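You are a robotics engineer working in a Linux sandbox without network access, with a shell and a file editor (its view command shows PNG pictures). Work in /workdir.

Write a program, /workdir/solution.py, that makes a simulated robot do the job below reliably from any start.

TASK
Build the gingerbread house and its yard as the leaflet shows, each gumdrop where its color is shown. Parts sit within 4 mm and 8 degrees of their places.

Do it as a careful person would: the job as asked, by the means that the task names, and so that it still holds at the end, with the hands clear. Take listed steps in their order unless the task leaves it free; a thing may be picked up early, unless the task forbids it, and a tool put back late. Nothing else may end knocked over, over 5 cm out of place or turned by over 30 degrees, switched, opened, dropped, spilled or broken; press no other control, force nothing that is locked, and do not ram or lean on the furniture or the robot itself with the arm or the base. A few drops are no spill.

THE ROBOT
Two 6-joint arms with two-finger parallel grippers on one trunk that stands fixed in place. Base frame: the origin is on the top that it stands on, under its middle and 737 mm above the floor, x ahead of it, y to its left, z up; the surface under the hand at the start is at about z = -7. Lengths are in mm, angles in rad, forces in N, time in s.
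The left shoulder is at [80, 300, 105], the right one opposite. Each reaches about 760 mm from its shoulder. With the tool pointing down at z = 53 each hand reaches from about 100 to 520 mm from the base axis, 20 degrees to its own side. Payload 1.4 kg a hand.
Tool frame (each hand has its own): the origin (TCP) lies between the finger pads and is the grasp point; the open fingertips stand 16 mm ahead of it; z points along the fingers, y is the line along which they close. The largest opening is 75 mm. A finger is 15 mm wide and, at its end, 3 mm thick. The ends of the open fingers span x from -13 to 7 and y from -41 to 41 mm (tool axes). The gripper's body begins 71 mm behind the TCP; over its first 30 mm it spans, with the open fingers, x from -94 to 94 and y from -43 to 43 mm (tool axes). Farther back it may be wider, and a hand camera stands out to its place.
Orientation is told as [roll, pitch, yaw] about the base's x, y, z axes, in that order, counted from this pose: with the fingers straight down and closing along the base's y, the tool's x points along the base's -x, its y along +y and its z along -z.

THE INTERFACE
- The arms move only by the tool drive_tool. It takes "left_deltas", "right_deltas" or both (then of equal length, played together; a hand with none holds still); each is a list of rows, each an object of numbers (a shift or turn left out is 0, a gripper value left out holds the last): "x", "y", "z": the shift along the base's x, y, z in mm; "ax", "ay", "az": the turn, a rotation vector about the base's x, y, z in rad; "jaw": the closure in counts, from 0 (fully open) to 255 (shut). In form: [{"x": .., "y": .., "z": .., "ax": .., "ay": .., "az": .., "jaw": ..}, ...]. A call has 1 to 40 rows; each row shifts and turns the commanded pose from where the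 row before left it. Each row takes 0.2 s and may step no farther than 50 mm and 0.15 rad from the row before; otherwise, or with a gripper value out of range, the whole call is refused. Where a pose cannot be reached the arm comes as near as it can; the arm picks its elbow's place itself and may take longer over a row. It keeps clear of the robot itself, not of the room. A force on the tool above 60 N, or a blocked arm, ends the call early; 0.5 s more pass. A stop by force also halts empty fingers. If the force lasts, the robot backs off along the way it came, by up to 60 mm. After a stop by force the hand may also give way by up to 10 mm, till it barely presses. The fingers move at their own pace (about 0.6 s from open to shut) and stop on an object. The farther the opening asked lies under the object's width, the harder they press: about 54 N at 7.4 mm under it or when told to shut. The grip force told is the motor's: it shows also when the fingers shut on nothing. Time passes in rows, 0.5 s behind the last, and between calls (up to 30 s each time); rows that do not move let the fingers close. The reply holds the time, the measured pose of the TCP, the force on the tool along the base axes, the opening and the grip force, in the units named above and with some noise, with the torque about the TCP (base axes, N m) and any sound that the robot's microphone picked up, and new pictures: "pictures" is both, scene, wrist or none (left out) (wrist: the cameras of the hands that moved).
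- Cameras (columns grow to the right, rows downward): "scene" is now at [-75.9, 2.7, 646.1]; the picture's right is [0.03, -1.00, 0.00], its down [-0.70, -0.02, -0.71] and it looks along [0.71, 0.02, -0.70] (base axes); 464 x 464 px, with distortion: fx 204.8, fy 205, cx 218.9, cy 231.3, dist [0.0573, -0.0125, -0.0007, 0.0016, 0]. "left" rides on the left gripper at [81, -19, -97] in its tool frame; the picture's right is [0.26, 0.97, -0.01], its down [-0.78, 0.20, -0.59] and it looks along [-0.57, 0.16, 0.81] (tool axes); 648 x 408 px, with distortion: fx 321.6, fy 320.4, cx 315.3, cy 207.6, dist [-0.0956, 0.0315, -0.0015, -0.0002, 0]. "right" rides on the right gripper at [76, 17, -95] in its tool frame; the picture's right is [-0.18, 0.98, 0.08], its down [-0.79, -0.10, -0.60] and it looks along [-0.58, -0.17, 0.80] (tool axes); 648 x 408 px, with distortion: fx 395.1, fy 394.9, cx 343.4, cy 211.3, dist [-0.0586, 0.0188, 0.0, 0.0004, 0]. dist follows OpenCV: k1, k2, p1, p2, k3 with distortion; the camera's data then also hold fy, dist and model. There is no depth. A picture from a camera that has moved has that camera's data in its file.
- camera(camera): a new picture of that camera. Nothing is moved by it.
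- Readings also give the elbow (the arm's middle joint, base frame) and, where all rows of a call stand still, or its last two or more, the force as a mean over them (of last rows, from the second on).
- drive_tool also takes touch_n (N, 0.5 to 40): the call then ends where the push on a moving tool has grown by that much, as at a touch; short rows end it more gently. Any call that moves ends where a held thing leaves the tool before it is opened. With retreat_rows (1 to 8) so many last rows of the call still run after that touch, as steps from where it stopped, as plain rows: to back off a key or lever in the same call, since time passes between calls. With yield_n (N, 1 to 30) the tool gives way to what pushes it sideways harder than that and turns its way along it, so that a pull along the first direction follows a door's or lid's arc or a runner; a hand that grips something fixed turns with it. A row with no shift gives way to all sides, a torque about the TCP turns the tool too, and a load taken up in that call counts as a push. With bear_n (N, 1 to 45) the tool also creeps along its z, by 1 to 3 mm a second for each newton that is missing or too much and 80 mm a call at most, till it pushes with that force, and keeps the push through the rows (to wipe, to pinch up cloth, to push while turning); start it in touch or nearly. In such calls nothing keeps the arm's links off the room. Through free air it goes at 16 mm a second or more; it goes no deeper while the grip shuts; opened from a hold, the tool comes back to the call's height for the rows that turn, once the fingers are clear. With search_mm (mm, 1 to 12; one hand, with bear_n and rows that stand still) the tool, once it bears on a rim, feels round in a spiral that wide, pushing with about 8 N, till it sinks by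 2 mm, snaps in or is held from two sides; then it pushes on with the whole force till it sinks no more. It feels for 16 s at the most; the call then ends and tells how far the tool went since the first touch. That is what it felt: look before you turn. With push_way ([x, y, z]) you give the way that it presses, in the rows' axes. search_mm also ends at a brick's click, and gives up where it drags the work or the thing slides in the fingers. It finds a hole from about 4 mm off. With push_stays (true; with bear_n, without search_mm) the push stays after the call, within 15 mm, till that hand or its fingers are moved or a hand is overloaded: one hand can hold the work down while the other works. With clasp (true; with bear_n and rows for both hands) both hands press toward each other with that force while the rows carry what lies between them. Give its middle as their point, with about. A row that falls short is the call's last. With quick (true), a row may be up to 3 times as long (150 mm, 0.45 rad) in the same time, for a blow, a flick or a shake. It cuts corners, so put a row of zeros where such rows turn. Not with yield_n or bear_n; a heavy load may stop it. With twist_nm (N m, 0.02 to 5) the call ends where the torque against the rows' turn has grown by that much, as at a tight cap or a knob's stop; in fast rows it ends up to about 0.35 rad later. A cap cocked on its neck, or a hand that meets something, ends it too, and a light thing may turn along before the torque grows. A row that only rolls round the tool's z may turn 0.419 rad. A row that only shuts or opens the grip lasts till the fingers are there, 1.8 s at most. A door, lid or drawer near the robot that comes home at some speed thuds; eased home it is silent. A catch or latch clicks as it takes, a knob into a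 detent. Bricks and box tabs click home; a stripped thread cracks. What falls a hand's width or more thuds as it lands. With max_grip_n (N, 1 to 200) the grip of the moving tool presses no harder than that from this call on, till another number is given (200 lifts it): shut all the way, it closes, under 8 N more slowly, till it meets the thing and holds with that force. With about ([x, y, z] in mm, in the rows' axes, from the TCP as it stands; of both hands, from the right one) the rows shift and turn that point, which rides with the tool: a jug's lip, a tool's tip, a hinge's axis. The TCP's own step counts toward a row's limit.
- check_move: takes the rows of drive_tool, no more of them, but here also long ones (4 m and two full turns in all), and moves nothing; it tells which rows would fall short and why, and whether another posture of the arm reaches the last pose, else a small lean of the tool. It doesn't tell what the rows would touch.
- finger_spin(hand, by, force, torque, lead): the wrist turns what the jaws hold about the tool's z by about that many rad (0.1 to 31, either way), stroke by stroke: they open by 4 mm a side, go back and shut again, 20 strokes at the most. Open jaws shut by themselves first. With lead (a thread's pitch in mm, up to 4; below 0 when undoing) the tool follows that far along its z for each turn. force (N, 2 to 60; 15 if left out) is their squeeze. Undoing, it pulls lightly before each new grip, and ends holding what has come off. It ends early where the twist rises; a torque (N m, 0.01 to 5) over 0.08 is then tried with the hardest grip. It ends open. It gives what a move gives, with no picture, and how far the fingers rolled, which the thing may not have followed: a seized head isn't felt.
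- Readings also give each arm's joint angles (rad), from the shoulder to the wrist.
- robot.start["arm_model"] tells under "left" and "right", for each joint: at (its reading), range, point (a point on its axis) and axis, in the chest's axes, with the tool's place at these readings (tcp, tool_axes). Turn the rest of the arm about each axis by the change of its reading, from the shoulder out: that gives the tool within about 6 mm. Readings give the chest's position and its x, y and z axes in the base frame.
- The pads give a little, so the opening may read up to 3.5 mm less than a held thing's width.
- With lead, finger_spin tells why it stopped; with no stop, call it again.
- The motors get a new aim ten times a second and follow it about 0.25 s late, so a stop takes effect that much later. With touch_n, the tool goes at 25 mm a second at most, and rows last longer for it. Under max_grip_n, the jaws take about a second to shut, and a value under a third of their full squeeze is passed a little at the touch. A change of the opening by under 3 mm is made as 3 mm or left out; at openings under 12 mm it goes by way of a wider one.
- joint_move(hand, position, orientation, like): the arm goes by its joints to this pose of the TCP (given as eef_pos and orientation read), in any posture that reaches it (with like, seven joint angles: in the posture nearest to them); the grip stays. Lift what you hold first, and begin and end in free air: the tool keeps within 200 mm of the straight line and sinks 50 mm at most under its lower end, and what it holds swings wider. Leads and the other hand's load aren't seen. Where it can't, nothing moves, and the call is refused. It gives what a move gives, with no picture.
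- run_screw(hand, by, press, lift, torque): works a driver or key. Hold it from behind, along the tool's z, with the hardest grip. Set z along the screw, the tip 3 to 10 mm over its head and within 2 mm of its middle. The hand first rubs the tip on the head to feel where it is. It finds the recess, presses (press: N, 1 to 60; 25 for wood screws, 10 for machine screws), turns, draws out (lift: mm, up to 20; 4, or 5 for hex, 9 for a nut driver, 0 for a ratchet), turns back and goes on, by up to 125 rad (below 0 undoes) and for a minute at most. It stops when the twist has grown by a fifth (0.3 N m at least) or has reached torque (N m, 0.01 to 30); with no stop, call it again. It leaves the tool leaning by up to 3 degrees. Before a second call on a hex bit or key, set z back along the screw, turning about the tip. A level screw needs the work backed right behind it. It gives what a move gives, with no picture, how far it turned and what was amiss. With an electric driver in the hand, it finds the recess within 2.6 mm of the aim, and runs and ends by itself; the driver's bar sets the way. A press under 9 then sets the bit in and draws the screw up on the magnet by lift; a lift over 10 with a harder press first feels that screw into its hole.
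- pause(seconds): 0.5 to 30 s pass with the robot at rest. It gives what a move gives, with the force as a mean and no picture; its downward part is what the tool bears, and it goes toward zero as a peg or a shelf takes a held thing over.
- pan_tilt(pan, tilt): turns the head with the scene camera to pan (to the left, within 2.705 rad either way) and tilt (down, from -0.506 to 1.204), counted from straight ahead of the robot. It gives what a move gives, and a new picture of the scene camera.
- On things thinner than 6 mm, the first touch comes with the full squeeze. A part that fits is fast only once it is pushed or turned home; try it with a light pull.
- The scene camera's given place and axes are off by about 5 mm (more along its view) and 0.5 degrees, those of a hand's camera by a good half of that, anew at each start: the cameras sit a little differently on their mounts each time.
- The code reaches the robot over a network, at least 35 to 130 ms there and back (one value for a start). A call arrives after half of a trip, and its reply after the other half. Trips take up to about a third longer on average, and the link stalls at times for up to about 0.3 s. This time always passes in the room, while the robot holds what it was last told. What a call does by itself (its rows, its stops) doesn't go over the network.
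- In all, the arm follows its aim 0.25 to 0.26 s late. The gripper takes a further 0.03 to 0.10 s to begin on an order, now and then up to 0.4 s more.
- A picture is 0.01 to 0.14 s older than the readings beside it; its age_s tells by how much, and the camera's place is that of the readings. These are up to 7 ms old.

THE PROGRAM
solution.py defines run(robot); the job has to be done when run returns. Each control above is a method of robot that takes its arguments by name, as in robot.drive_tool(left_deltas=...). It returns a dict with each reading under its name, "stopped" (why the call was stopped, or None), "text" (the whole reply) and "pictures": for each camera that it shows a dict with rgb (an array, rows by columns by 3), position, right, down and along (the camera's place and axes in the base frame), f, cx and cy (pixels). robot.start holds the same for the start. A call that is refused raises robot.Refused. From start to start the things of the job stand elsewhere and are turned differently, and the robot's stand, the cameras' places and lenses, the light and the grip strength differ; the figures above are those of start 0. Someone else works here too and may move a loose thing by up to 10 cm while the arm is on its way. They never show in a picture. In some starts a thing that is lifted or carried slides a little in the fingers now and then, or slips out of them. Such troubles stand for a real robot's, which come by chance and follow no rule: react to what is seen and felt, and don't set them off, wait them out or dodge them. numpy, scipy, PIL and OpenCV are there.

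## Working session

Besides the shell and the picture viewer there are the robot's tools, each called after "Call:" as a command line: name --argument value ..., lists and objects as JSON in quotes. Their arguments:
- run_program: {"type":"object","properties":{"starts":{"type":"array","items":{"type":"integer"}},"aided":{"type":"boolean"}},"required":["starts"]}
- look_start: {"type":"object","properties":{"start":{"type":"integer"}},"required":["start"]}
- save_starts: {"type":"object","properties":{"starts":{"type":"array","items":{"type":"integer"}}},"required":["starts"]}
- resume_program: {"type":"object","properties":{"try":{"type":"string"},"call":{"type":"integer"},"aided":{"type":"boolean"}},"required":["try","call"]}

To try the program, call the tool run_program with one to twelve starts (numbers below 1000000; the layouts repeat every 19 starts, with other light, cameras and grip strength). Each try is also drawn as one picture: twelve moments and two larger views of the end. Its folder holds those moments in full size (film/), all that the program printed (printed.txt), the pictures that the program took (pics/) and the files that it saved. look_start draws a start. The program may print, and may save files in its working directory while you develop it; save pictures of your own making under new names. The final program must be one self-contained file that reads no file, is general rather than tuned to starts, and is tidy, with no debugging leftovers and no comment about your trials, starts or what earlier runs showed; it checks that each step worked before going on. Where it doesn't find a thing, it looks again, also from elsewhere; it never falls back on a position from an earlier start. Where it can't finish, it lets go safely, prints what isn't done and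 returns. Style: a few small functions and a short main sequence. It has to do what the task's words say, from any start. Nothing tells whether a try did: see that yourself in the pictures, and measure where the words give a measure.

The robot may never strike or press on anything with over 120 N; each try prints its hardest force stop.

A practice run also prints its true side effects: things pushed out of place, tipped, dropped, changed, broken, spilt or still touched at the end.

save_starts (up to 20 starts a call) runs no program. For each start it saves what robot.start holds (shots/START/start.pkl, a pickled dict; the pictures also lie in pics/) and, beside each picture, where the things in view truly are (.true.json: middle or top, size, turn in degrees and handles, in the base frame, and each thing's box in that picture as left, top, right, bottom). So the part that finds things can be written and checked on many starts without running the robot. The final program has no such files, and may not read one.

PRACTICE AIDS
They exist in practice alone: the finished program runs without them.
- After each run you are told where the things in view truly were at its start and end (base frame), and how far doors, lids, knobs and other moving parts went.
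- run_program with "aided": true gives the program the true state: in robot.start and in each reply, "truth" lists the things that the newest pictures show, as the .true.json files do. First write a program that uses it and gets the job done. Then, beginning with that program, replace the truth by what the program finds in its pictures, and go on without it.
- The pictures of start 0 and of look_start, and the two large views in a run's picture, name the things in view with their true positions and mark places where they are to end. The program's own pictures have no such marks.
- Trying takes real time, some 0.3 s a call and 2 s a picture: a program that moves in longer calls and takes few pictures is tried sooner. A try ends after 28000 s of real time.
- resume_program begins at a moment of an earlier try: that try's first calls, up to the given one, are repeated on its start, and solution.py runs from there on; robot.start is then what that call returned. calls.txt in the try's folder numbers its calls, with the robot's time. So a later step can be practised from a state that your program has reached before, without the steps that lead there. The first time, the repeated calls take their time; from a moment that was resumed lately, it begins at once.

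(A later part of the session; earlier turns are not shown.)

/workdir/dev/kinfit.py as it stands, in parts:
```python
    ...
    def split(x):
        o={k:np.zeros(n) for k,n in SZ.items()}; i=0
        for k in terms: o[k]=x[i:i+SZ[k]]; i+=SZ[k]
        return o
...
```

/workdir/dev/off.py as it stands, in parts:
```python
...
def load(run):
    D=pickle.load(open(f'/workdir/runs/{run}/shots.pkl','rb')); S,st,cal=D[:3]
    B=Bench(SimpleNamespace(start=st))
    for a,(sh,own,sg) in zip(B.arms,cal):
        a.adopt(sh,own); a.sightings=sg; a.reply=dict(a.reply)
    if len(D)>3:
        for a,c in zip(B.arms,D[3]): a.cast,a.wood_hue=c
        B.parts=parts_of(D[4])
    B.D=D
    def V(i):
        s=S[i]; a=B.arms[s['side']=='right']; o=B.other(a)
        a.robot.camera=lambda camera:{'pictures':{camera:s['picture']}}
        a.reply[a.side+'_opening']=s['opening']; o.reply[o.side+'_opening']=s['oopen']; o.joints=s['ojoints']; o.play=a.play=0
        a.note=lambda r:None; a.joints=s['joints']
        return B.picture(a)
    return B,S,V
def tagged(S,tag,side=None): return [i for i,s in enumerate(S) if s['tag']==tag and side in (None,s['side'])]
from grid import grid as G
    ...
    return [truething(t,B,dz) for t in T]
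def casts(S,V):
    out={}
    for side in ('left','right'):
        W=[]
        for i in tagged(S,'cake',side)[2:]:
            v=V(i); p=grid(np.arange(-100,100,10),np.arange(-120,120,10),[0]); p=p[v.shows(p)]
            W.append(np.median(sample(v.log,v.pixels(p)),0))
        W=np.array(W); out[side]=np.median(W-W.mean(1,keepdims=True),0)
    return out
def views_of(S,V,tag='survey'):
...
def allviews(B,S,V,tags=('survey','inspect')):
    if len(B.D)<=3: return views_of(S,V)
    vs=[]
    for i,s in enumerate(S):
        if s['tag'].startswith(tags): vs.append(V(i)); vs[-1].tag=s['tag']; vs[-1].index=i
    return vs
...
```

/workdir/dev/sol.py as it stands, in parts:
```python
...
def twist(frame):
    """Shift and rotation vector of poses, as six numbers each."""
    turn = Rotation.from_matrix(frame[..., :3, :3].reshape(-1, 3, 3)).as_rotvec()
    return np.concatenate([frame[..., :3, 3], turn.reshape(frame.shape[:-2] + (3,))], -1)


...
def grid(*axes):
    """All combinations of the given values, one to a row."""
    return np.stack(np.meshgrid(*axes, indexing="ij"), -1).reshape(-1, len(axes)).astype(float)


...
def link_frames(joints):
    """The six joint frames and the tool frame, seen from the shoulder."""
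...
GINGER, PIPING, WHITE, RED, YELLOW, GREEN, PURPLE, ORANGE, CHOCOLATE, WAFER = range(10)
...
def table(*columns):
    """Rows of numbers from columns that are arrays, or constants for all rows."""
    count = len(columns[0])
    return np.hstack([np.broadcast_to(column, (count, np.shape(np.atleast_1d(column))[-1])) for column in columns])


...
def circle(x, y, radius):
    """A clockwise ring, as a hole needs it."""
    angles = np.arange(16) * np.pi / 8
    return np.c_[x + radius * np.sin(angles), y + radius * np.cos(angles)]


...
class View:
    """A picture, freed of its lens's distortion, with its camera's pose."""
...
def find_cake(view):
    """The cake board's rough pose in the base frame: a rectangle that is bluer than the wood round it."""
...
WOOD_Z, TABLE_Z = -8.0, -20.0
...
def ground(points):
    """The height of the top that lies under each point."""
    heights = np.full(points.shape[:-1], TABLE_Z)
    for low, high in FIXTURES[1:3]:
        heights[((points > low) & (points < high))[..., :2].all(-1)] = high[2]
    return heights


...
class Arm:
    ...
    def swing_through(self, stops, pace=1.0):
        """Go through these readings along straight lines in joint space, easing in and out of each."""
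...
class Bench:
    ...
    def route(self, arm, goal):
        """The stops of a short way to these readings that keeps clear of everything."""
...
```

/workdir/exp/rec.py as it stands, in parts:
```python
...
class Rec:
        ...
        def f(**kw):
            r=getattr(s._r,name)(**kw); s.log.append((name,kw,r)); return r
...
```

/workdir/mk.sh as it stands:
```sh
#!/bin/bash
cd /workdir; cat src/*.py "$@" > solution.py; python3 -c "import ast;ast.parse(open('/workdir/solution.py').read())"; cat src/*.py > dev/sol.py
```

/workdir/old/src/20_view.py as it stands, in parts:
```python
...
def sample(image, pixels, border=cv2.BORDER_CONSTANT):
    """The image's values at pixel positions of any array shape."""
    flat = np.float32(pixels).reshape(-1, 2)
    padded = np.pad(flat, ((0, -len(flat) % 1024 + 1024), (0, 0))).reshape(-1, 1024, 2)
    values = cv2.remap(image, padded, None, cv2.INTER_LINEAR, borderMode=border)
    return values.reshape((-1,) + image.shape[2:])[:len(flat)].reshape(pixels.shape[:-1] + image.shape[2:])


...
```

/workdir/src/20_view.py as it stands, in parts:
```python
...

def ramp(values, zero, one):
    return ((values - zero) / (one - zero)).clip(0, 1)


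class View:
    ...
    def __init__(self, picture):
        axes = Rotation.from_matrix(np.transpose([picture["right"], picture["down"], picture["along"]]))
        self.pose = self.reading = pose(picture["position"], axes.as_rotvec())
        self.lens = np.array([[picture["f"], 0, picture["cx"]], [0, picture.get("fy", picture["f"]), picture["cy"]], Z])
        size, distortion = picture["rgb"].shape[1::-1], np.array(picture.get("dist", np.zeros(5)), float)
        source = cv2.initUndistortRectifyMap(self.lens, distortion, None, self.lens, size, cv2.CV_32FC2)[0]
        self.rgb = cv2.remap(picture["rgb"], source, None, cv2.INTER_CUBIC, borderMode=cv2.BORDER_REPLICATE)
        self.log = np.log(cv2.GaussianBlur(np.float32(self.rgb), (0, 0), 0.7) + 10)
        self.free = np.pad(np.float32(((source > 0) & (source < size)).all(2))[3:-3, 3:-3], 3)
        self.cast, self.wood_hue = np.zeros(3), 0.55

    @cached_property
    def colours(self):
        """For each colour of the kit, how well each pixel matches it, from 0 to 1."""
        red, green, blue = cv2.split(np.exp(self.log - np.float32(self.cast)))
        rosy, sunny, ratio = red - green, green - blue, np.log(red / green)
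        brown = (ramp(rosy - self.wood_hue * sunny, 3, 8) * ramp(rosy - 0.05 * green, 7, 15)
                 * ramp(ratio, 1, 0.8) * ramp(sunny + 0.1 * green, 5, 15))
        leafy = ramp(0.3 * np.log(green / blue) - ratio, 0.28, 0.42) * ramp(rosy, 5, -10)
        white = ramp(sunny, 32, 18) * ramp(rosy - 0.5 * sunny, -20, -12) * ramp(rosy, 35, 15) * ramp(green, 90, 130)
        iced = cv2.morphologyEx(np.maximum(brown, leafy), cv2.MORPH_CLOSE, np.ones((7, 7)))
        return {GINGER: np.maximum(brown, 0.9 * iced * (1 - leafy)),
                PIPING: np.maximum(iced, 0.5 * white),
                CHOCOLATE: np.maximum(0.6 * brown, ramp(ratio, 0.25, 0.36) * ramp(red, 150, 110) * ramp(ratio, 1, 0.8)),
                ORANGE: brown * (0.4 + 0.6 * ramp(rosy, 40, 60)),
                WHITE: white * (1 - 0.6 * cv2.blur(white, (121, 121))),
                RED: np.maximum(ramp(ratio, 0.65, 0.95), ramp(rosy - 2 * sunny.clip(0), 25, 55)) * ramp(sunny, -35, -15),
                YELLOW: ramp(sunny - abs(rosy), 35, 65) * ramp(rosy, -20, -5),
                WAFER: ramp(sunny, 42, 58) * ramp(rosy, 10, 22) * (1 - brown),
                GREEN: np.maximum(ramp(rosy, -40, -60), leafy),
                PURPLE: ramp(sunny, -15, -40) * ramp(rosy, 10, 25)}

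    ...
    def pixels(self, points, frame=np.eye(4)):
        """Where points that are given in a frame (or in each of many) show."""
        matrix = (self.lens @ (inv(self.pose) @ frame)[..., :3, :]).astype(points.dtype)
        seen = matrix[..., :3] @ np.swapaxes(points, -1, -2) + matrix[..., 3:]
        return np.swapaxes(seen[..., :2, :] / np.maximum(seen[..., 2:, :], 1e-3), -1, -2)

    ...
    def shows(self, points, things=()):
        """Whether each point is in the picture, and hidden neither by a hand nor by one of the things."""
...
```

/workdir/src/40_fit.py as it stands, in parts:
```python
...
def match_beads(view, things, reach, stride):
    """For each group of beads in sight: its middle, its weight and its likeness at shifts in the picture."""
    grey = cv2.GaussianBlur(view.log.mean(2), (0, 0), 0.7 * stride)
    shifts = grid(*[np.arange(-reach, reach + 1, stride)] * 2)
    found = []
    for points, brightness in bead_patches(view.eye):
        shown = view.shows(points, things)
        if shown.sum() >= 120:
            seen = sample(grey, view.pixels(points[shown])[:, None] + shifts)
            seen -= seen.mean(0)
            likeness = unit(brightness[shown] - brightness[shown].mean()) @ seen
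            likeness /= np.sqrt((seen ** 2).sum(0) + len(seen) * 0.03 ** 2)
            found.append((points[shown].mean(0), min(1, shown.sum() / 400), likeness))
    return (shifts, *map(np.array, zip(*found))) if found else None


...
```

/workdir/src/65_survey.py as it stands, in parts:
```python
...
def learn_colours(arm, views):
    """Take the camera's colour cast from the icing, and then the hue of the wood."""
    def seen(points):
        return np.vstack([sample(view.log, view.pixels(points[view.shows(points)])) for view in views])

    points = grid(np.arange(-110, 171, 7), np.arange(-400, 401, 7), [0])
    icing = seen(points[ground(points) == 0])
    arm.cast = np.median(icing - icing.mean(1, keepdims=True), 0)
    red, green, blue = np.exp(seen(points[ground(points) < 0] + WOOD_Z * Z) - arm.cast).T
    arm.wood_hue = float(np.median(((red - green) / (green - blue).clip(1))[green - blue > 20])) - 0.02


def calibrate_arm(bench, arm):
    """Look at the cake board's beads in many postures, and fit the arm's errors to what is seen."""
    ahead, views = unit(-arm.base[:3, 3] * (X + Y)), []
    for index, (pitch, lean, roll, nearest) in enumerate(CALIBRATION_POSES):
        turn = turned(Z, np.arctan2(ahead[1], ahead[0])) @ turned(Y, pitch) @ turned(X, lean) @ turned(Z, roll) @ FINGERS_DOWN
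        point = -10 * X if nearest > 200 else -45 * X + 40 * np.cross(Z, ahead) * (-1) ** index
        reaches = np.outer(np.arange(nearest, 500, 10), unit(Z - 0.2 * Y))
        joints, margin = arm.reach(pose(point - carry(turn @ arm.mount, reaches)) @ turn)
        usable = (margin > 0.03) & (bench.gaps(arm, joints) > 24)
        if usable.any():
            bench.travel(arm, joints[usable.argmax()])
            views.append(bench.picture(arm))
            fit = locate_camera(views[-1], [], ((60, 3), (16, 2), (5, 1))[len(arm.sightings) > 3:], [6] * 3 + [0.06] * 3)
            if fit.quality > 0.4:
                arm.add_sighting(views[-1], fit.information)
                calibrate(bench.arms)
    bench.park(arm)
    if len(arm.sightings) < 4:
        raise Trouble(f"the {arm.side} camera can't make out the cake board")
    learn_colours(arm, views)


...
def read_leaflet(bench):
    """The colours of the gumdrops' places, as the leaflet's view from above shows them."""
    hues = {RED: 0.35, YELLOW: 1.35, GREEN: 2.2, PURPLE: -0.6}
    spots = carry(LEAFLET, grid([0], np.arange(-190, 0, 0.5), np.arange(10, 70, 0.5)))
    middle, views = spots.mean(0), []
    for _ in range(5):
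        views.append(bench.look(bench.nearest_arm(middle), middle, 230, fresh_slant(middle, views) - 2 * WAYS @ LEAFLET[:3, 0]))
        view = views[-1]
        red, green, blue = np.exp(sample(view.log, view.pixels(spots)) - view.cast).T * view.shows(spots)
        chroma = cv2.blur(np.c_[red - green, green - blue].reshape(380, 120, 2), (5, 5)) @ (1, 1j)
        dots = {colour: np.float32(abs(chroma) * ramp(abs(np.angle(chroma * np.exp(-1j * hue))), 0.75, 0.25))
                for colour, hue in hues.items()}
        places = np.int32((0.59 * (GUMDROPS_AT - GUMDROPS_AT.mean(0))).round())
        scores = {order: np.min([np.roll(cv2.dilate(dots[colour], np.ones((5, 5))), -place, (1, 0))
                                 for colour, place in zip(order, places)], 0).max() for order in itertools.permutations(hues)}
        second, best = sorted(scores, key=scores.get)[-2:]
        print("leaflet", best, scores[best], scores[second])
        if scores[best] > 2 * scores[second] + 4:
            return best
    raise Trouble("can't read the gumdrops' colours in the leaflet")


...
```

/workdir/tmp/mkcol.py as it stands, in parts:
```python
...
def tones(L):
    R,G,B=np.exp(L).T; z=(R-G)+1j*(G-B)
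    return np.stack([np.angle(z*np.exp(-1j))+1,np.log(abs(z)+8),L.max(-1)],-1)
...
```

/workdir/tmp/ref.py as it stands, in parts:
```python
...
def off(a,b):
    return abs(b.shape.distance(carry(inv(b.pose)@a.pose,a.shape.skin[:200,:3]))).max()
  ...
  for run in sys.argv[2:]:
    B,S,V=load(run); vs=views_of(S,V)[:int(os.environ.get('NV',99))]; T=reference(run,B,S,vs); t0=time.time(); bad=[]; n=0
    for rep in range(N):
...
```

```bash
cd /workdir && python3 - <<'EOF'
s=open('src/20_view.py').read()
a=s.index("        red, green, blue = cv2.split(np.exp(self.log"); b=s.index("    @cached_property\n    def over_table")
s=s[:a]+'''        tones, (wood, top) = tones_of(self.log - np.float32(self.cast)), self.backdrop
        bare = 1 + likeness(tones, wood, (0.04, 0.11, 0.2)) + likeness(tones, top, (0.4, 0.12, 0.4))
        tones[..., 0] -= 0.4 * (wood[0] - 1)
        found = {colour: 1 - bare / (bare + likeness(tones, *tone)) for colour, tone in PALETTE.items()}
        iced = cv2.morphologyEx(np.maximum(found[GINGER], found[GREEN]), cv2.MORPH_CLOSE, np.ones((7, 7)))
        return {**found, GINGER: np.maximum(found[GINGER], 0.9 * iced * (1 - found[GREEN])),
                PIPING: np.maximum(iced, 0.5 * found[WHITE]),
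                WHITE: found[WHITE] * (1 - 0.6 * cv2.blur(found[WHITE], (121, 121)))}

'''+s[b:]
s=s.replace('''def ramp(values, zero, one):
    return ((values - zero) / (one - zero)).clip(0, 1)
''','''# The usual tone of each colour, and how far it spreads.
PALETTE = {GINGER: ((0.61, 4.0, 4.35), (0.12, 0.32, 0.6)), WHITE: ((0.4, 2.9, 6.3), (2.3, 0.35, 0.55)),
           RED: ((0.1, 4.8, 4.35), (0.17, 0.45, 0.5)), YELLOW: ((1.36, 4.9, 4.5), (0.08, 0.38, 0.55)),
           GREEN: ((2.2, 4.6, 3.85), (0.26, 0.5, 0.65)), PURPLE: ((-0.87, 4.15, 4.2), (0.25, 0.45, 0.65)),
           ORANGE: ((0.64, 5.05, 5.0), (0.11, 0.37, 0.75)), CHOCOLATE: ((0.64, 3.65, 4.0), (0.14, 0.28, 0.3)),
           WAFER: ((1.02, 4.5, 4.15), (0.07, 0.2, 0.6))}


def ramp(values, zero, one):
    return ((values - zero) / (one - zero)).clip(0, 1)


def tones_of(log):
    """Hue and the logarithms of chroma and brightness, from the logarithms of red, green and blue."""
    red, green, blue = np.moveaxis(np.exp(log), -1, 0)
    chroma = (red - green + 1j * (green - blue)) * np.complex64(np.exp(-1j))
    return np.stack([np.angle(chroma) + 1, np.log(abs(chroma) + 8), np.log(np.maximum.reduce([red, green, blue]))], -1)


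def likeness(tones, usual, spread):
    return np.exp(5 - (tones - np.float32(usual)) ** 2 @ (0.5 / np.float32(spread) ** 2))
''').replace("self.cast, self.wood_hue = np.zeros(3), 0.55","self.cast, self.backdrop = np.zeros(3), None")
open('src/20_view.py','w').write(s)
s=open('src/50_arm.py').read().replace("self.cast, self.wood_hue = np.zeros(3), 0.55","self.cast, self.backdrop = np.zeros(3), None").replace("wood_hue","backdrop"); open('src/50_arm.py','w').write(s)
s=open('src/40_fit.py').read().replace("likeness","agreement"); open('src/40_fit.py','w').write(s)
s=open('src/65_survey.py').read()
a=s.index('    """Take the camera\'s colour cast'); b=s.index("def calibrate_arm")
s=s[:a]+'''    """Take the camera's colour cast from the icing, and then the tones of the wood and of the table."""
    def seen(height):
        points = grid(np.arange(-170, 171, 7), np.arange(-480, 481, 7), [height])
        points = points[ground(points) == height]
        return np.vstack([sample(view.log, view.pixels(points[view.shows(points)])) for view in views])

    icing = seen(0)
    arm.cast = np.median(icing - icing.mean(1, keepdims=True), 0)
    arm.backdrop = [np.median(tones_of(seen(height) - arm.cast), 0) for height in (WOOD_Z, TABLE_Z)]


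'''+s[b:]
s=s.replace('''        print("leaflet", best, scores[best], scores[second])
        if scores[best] > 2 * scores[second] + 4:''','''        if scores[best] > 1.4 * scores[second] + 4:''')
open('src/65_survey.py','w').write(s)
s=open('exp/common.py').read().replace("wood_hue","backdrop"); open('exp/common.py','w').write(s)
s=open('dev/off.py').read()
s=s.replace('''        for a,c in zip(B.arms,D[3]): a.cast,a.wood_hue=c
''','').replace('''    return B,S,V
def tagged''','''    for a in B.arms: learn_colours(a,[V(i) for i in tagged(S,'cake',a.side)])
    return B,S,V
def tagged''').replace("    if len(B.D)<=3: return views_of(S,V)\n","")
a=s.index("def casts("); b=s.index("PAL={"); s=s[:a]+s[b:]
open('dev/off.py','w').write(s)
s=open('tmp/ref.py').read().replace("vs=views_of(S,V)[","vs=allviews(B,S,V,'survey')["); open('tmp/ref.py','w').write(s)
EOF
./mk.sh; export OMP_NUM_THREADS=1; (python3 tmp/ref.py 2 015_start{39,40,42,43} 016_start{45,48,49} > tmp/o1.txt 2>&1 &) ; python3 tmp/ref.py 2 016_start{50,51,52,53,54,56} 013_start6 > tmp/o2.txt 2>&1; sleep 25; cat tmp/o1.txt tmp/o2.txt
```

```text
015_start39 0.74s 0/34 
015_start40 0.47s 6/34 FALSE ridge e10 q0.40 m0.62; fence e703 q0.27 m0.58; fence e713 q0.23 m0.50; gable e13 q0.31 m0.30; gable e13 q0.31 m0.38; gable e45 q0.27 m0.30
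015_start42 0.79s 7/34 FALSE fence e5 q0.41 m0.57; chimney e0 q0.38 m0.36; pumpkin e1 q0.36 m0.39; pumpkin e1 q0.36 m0.41; red gumdrop e0 q0.38 m0.72; red gumdrop e1 q0.37 m0.72; tree e374 q0.36 m0.21
015_start43 0.48s 1/34 tree e360 q0.27 m0.22
016_start45 0.42s 0/34 
016_start48 0.41s 5/34 FALSE ridge e4 q0.47 m0.60; chimney e619 q0.24 m0.27; chimney e624 q0.24 m0.29; pumpkin e2 q0.38 m0.30; pumpkin e2 q0.38 m0.31
016_start49 0.42s 2/34 green gumdrop e5 q0.42 m-0.10; green gumdrop e5 q0.43 m-0.10
016_start50 0.42s 3/34 FALSE fence e4 q0.58 m0.70; FALSE fence e4 q0.59 m0.72; tree e8 q0.35 m0.44
016_start51 0.44s 1/34 FALSE gable e6 q0.46 m0.56
016_start52 0.42s 1/34 FALSE ridge e14 q0.43 m0.60
016_start53 0.42s 7/34 FALSE ridge e5 q0.55 m0.45; FALSE tree e4 q0.41 m0.46; FALSE tree e4 q0.42 m0.46; FALSE yellow gumdrop e4 q0.62 m0.59; FALSE yellow gumdrop e4 q0.62 m0.59; chimney e468 q0.16 m0.64; chimney e482 q0.17 m0.57
016_start54 0.43s 3/34 FALSE pumpkin e6 q0.42 m0.43; chimney e663 q0.15 m0.41; chimney e677 q0.15 m0.43
016_start56 0.43s 0/34 
013_start6 0.47s 4/34 FALSE gable e10 q0.39 m0.65; FALSE pumpkin e6 q0.43 m0.30; FALSE red gumdrop e5 q0.55 m0.47; FALSE red gumdrop e7 q0.52 m0.47
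```

```bash
cd /workdir && cat runs/016_start56/printed.txt | cut -c1-700; sed -n 76,82p runs/016_start56/calls.txt | cut -c1-400; cat > tmp/t10.py <<'EOF'
import sys; sys.path[:0]=['dev','tmp']
from ref import *
B,S,V=load('016_start56'); i=max(i for i,s in enumerate(S) if s['call']<78); a=B.arms[0]
print([(s['call'],s['side'],s['joints']) for s in S[i-1:i+2]])
j0,j1=S[i]['joints'],S[i+1]['joints']; B.parts=[]; a.aim=a.shoulder@link_frames(j0)[6]; B.arms[1].joints=B.arms[1].parked; a.reply['left_opening']=0
st=B.route(a,j1); print(st)
a.follow=lambda p:p; P=a.swing_through(st)
for p in P[:9]: f=a.shoulder@link_frames(p); print(p,'elbow',f[2,:3,3],'wrist',f[3,:3,3],'tcp',f[6,:3,3],'cam',(f[6]@a.mount)[:3,3])
print(B.D[1]['arm_model']['left']['range'])
EOF
OMP_NUM_THREADS=1 python3 tmp/t10.py
```

```text
  STOP 78 left stopped in row 6 (left hand): the arm was blocked; the commanded pose is now the measured one ['the left forearm leant on something, up to 23 N', 'stops so far: 1', 'stopped in row 6 (left hand): the arm was blocked; the commanded pose is now the measured one']
leaflet (3, 5, 4, 6) 44.452118 15.578065
[9, 9] 0.826689818148416
calls 157 pictures 67 cpu 12
76 213.0 s drive_tool
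77 213.1 s camera
78 214.9 s drive_tool
79 220.7 s drive_tool
80 220.8 s camera
81 225.5 s drive_tool
82 230.2 s drive_tool
[(74, 'right', array([ 0.43,  0.08,  0.21, -0.13, -0.26,  1.62])), (77, 'left', array([ 0.91, -0.23,  0.4 , -0.09, -0.02, -1.2 ])), (80, 'left', array([-0.22,  0.94, -1.11, -0.12, -0.04,  1.8 ]))]
[[-0.22  0.94 -1.11 -0.12 -0.04  1.8 ]]
[ 0.91 -0.23  0.4  -0.09 -0.02 -1.19] elbow [ 35.46 268.66 362.2 ] wrist [190.67 466.67 380.27] tcp [139.2  462.7  141.29] cam [ 60.14 473.17 239.78]
[ 0.89 -0.22  0.38 -0.09 -0.02 -1.15] elbow [ 37.27 271.76 363.01] wrist [195.05 467.63 382.09] tcp [143.82 463.64 143.06] cam [ 64.5  471.95 241.54]
[ 0.87 -0.19  0.35 -0.09 -0.02 -1.09] elbow [ 40.44 276.76 364.22] wrist [202.39 469.02 384.98] tcp [151.64 464.97 145.84] cam [ 71.95 469.71 244.27]
[ 0.84 -0.16  0.31 -0.09 -0.02 -1.01] elbow [ 45.17 283.42 365.68] wrist [212.72 470.56 388.74] tcp [162.82 466.32 149.43] cam [ 82.77 466.18 247.67]
[ 0.8  -0.12  0.26 -0.09 -0.02 -0.91] elbow [ 51.7  291.41 367.14] wrist [226.04 471.84 393.11] tcp [177.54 467.2  153.53] cam [ 97.24 461.   251.38]
[ 0.76 -0.07  0.2  -0.1  -0.02 -0.79] elbow [ 60.26 300.25 368.36] wrist [242.3  472.36 397.78] tcp [195.89 467.03 157.81] cam [115.65 453.75 254.99]
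[ 0.71 -0.02  0.13 -0.1  -0.02 -0.66] elbow [ 71.03 309.41 369.04] wrist [261.34 471.56 402.4 ] tcp [217.9  465.14 161.92] cam [138.17 444.01 258.13]
[ 0.65  0.04  0.05 -0.1  -0.02 -0.5 ] elbow [ 84.06 318.25 368.91] wrist [282.86 468.85 406.63] tcp [243.39 460.85 165.54] cam [164.81 431.37 260.49]
[ 0.59  0.1  -0.03 -0.1  -0.02 -0.34] elbow [ 99.27 326.11 367.71] wrist [306.41 463.65 410.14] tcp [272.02 453.53 168.4 ] cam [195.34 415.54 261.87]
[[-2.58309, 3.01942], [-1.53589, 2.05949], [0.0, 0.0], [0.03491, 3.05433], [-1.53589, 1.53589], [0.03491, 3.10669], [-2.05949, 2.05949]]
```

```bash
cd /workdir && ls runs/016_start56/film | tr '\n' ' '; cat > tmp/t11.py <<'EOF'
import sys,glob; sys.path[:0]=['dev','tmp']
from ref import *
B,S,V=load('016_start56'); v=View(B.D[1]['pictures']['scene']); im=v.rgb.copy()
for p in v.pixels(np.array([(240,470,400.),(240,470,460),(240,590,400),(240,590,0)])): cv2.circle(im,tuple(np.int32(p).tolist()),3,(255,0,0),-1); print(p)
f=sorted(glob.glob('runs/016_start56/film/*'))
a=[cv2.resize(cv2.imread(x),(620,464)) for x in (f[0],)]
cv2.imwrite('tmp/a.png',np.hstack([im[...,::-1]]+a))
EOF
OMP_NUM_THREADS=1 python3 tmp/t11.py
```

```text
00_0s.png 01_21s.png 02_52s.png 03_86s.png 04_113s.png 05_137s.png 06_164s.png 07_203s.png 08_243s.png 09_306s.png 10_373s.png 11_416s.png [-22.85 204.76]
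[-62.77 179.  ]
[-92.29 210.19]
[ 65.19 287.89]
```

View /workdir/tmp/a.png

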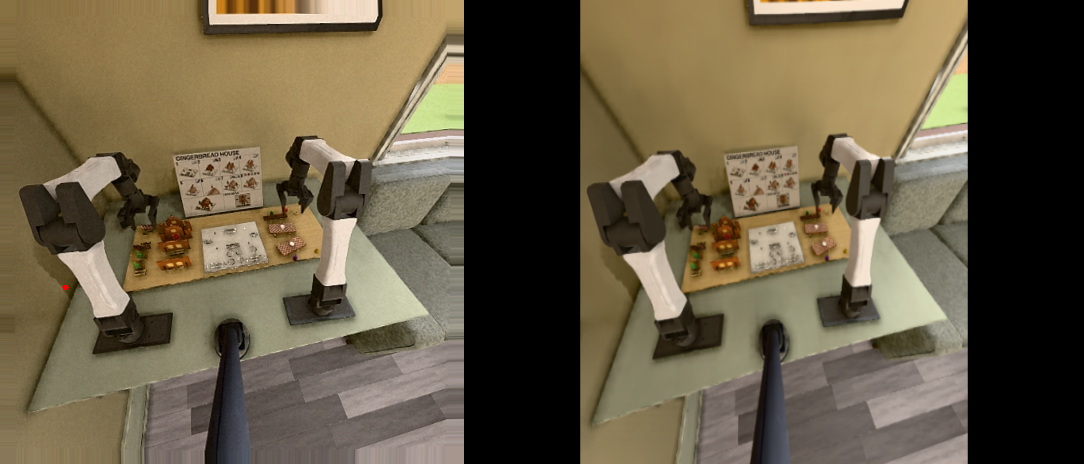

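```bash
cd /workdir && cat > tmp/t11.py <<'EOF'
import sys,glob; sys.path[:0]=['dev','tmp']
from ref import *
out=[]
for st in range(20):
    s=pickle.load(open(f'shots/{st}/start.pkl','rb')); v=View(s['pictures']['scene']); cp=find_cake(v)
    xs=np.arange(420,-420,-3.); ys=np.arange(750,350,-3.)
    P=np.stack(np.broadcast_arrays(xs[:,None],ys[None,:],-20.),-1)
    im=cv2.remap(v.rgb,np.float32(v.pixels(P.reshape(-1,3),cp).reshape(P.shape[:2]+(2,))),None,cv2.INTER_CUBIC)
    for y in (500,600): im[::6,int((750-y)/3)]=(255,0,0)
    im[int((420-300)/3),::6]=(255,0,0)
    cv2.putText(im,f"{st} y{cp[1,3]:.0f} a{np.degrees(twist(cp)[5]):.0f}",(2,12),0,.4,(255,255,255)); out.append(im)
cv2.imwrite('tmp/a.png',np.vstack([np.hstack(out[:10]),np.hstack(out[10:])])[...,::-1])
EOF
OMP_NUM_THREADS=1 python3 tmp/t11.py
```

```text
(no output)
```

View /workdir/tmp/a.png

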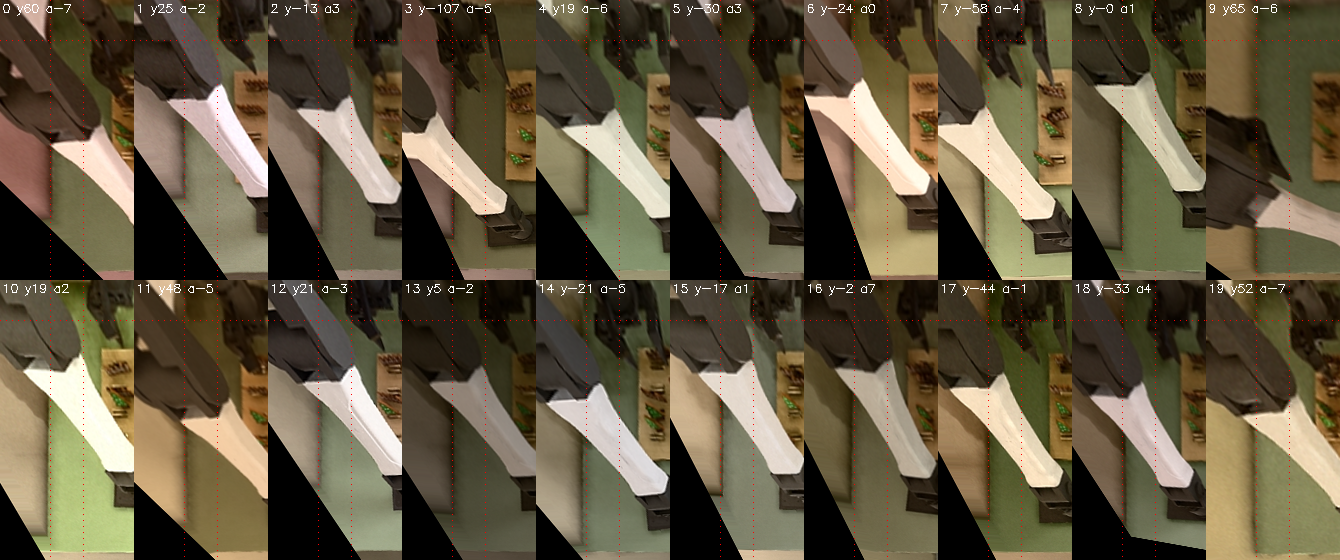

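```bash
cd /workdir && cat > exp/e7.py <<'EOF'
def run(robot):
    ims=[robot.pan_tilt(pan=p,tilt=t)['pictures']['scene']['rgb'] for p,t in ((1.0,0.3),(-1.0,0.3))]
    cv2.imwrite('room.png',np.hstack(ims)[...,::-1])
    for o in (60,30,26,16,13,10,5,16,0,16):
        r=robot.drive_tool(left_deltas=[{"jaw":255*(1-o/75)}],max_grip_n=4); print(o,r['left_opening'],r['time'])
EOF
./mk.sh exp/e7.py
```

```text
(no output)
```

Call:
run_program --starts '[56]' --aided true

```text
start 56: the program ran to its end; ended at 18 s after 12 calls; force stops 0; side effects: none; picture: runs/017_start56/film.png
truly, at the start (base frame, mm): gingerbread gable middle [399.0, 197.0, 55.0], turned 94.0 degrees; gingerbread wall middle [265.0, 187.0, 34.0], turned 94.0 degrees; gingerbread fence middle [371.0, 337.0, 17.0], turned 87.0 degrees; gingerbread tree middle [277.0, 325.0, 36.0], turned 87.0 degrees; gingerbread roof middle [299.0, -279.0, 20.0], turned 111.0 degrees; gingerbread gable middle [447.0, 200.0, 55.0], turned 91.0 degrees; gingerbread wall middle [346.0, 196.0, 34.0], turned 90.0 degrees; gingerbread fence middle [479.0, 331.0, 17.0], turned -99.0 degrees; gingerbread tree middle [323.0, 326.0, 36.0], turned 90.0 degrees; gingerbread roof middle [397.0, -267.0, 20.0], turned 88.0 degrees; chocolate ridge middle [468.0, -254.0, 15.0], turned 94.0 degrees; red gumdrop middle [512.0, -321.0, 11.0], turned 155.0 degrees; green gumdrop middle [500.0, -247.0, 11.0], turned 57.0 degrees; yellow gumdrop middle [263.0, -376.0, 11.0], turned -10.0 degrees; iced cake board middle [343.0, -38.0, 10.0], turned -86.0 degrees; pastry work board middle [376.0, -35.0, 2.0], turned -86.0 degrees
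truly, at the end (base frame, mm): gingerbread gable middle [399.0, 197.0, 55.0], turned 94.0 degrees; gingerbread fence middle [371.0, 337.0, 17.0], turned 87.0 degrees; gingerbread roof middle [299.0, -279.0, 20.0], turned 111.0 degrees; gingerbread gable middle [447.0, 200.0, 55.0], turned 91.0 degrees; gingerbread wall middle [346.0, 196.0, 34.0], turned 90.0 degrees; gingerbread fence middle [479.0, 331.0, 17.0], turned -99.0 degrees; gingerbread roof middle [397.0, -267.0, 20.0], turned 88.0 degrees; chocolate ridge middle [468.0, -254.0, 15.0], turned 94.0 degrees; red gumdrop middle [512.0, -321.0, 11.0], turned 155.0 degrees; green gumdrop middle [500.0, -247.0, 11.0], turned 57.0 degrees; purple gumdrop middle [243.0, -278.0, 11.0], turned -92.0 degrees; marzipan pumpkin middle [267.0, -451.0, 15.0], turned 177.0 degrees; iced cake board middle [343.0, -38.0, 10.0], turned -86.0 degrees; pastry work board middle [376.0, -35.0, 2.0], turned -86.0 degrees; gingerbread house leaflet middle [646.0, -17.0, 115.0], turned -86.0 degrees
60 60.2 5.8
30 30.2 8.5
26 26.3 9.3
16 17.1 10.7
13 13.2 11.8
10 8.4 13.1
5 5.6 14.5
16 15.7 15.5
0 0.0 16.8
16 16.0 17.8
```

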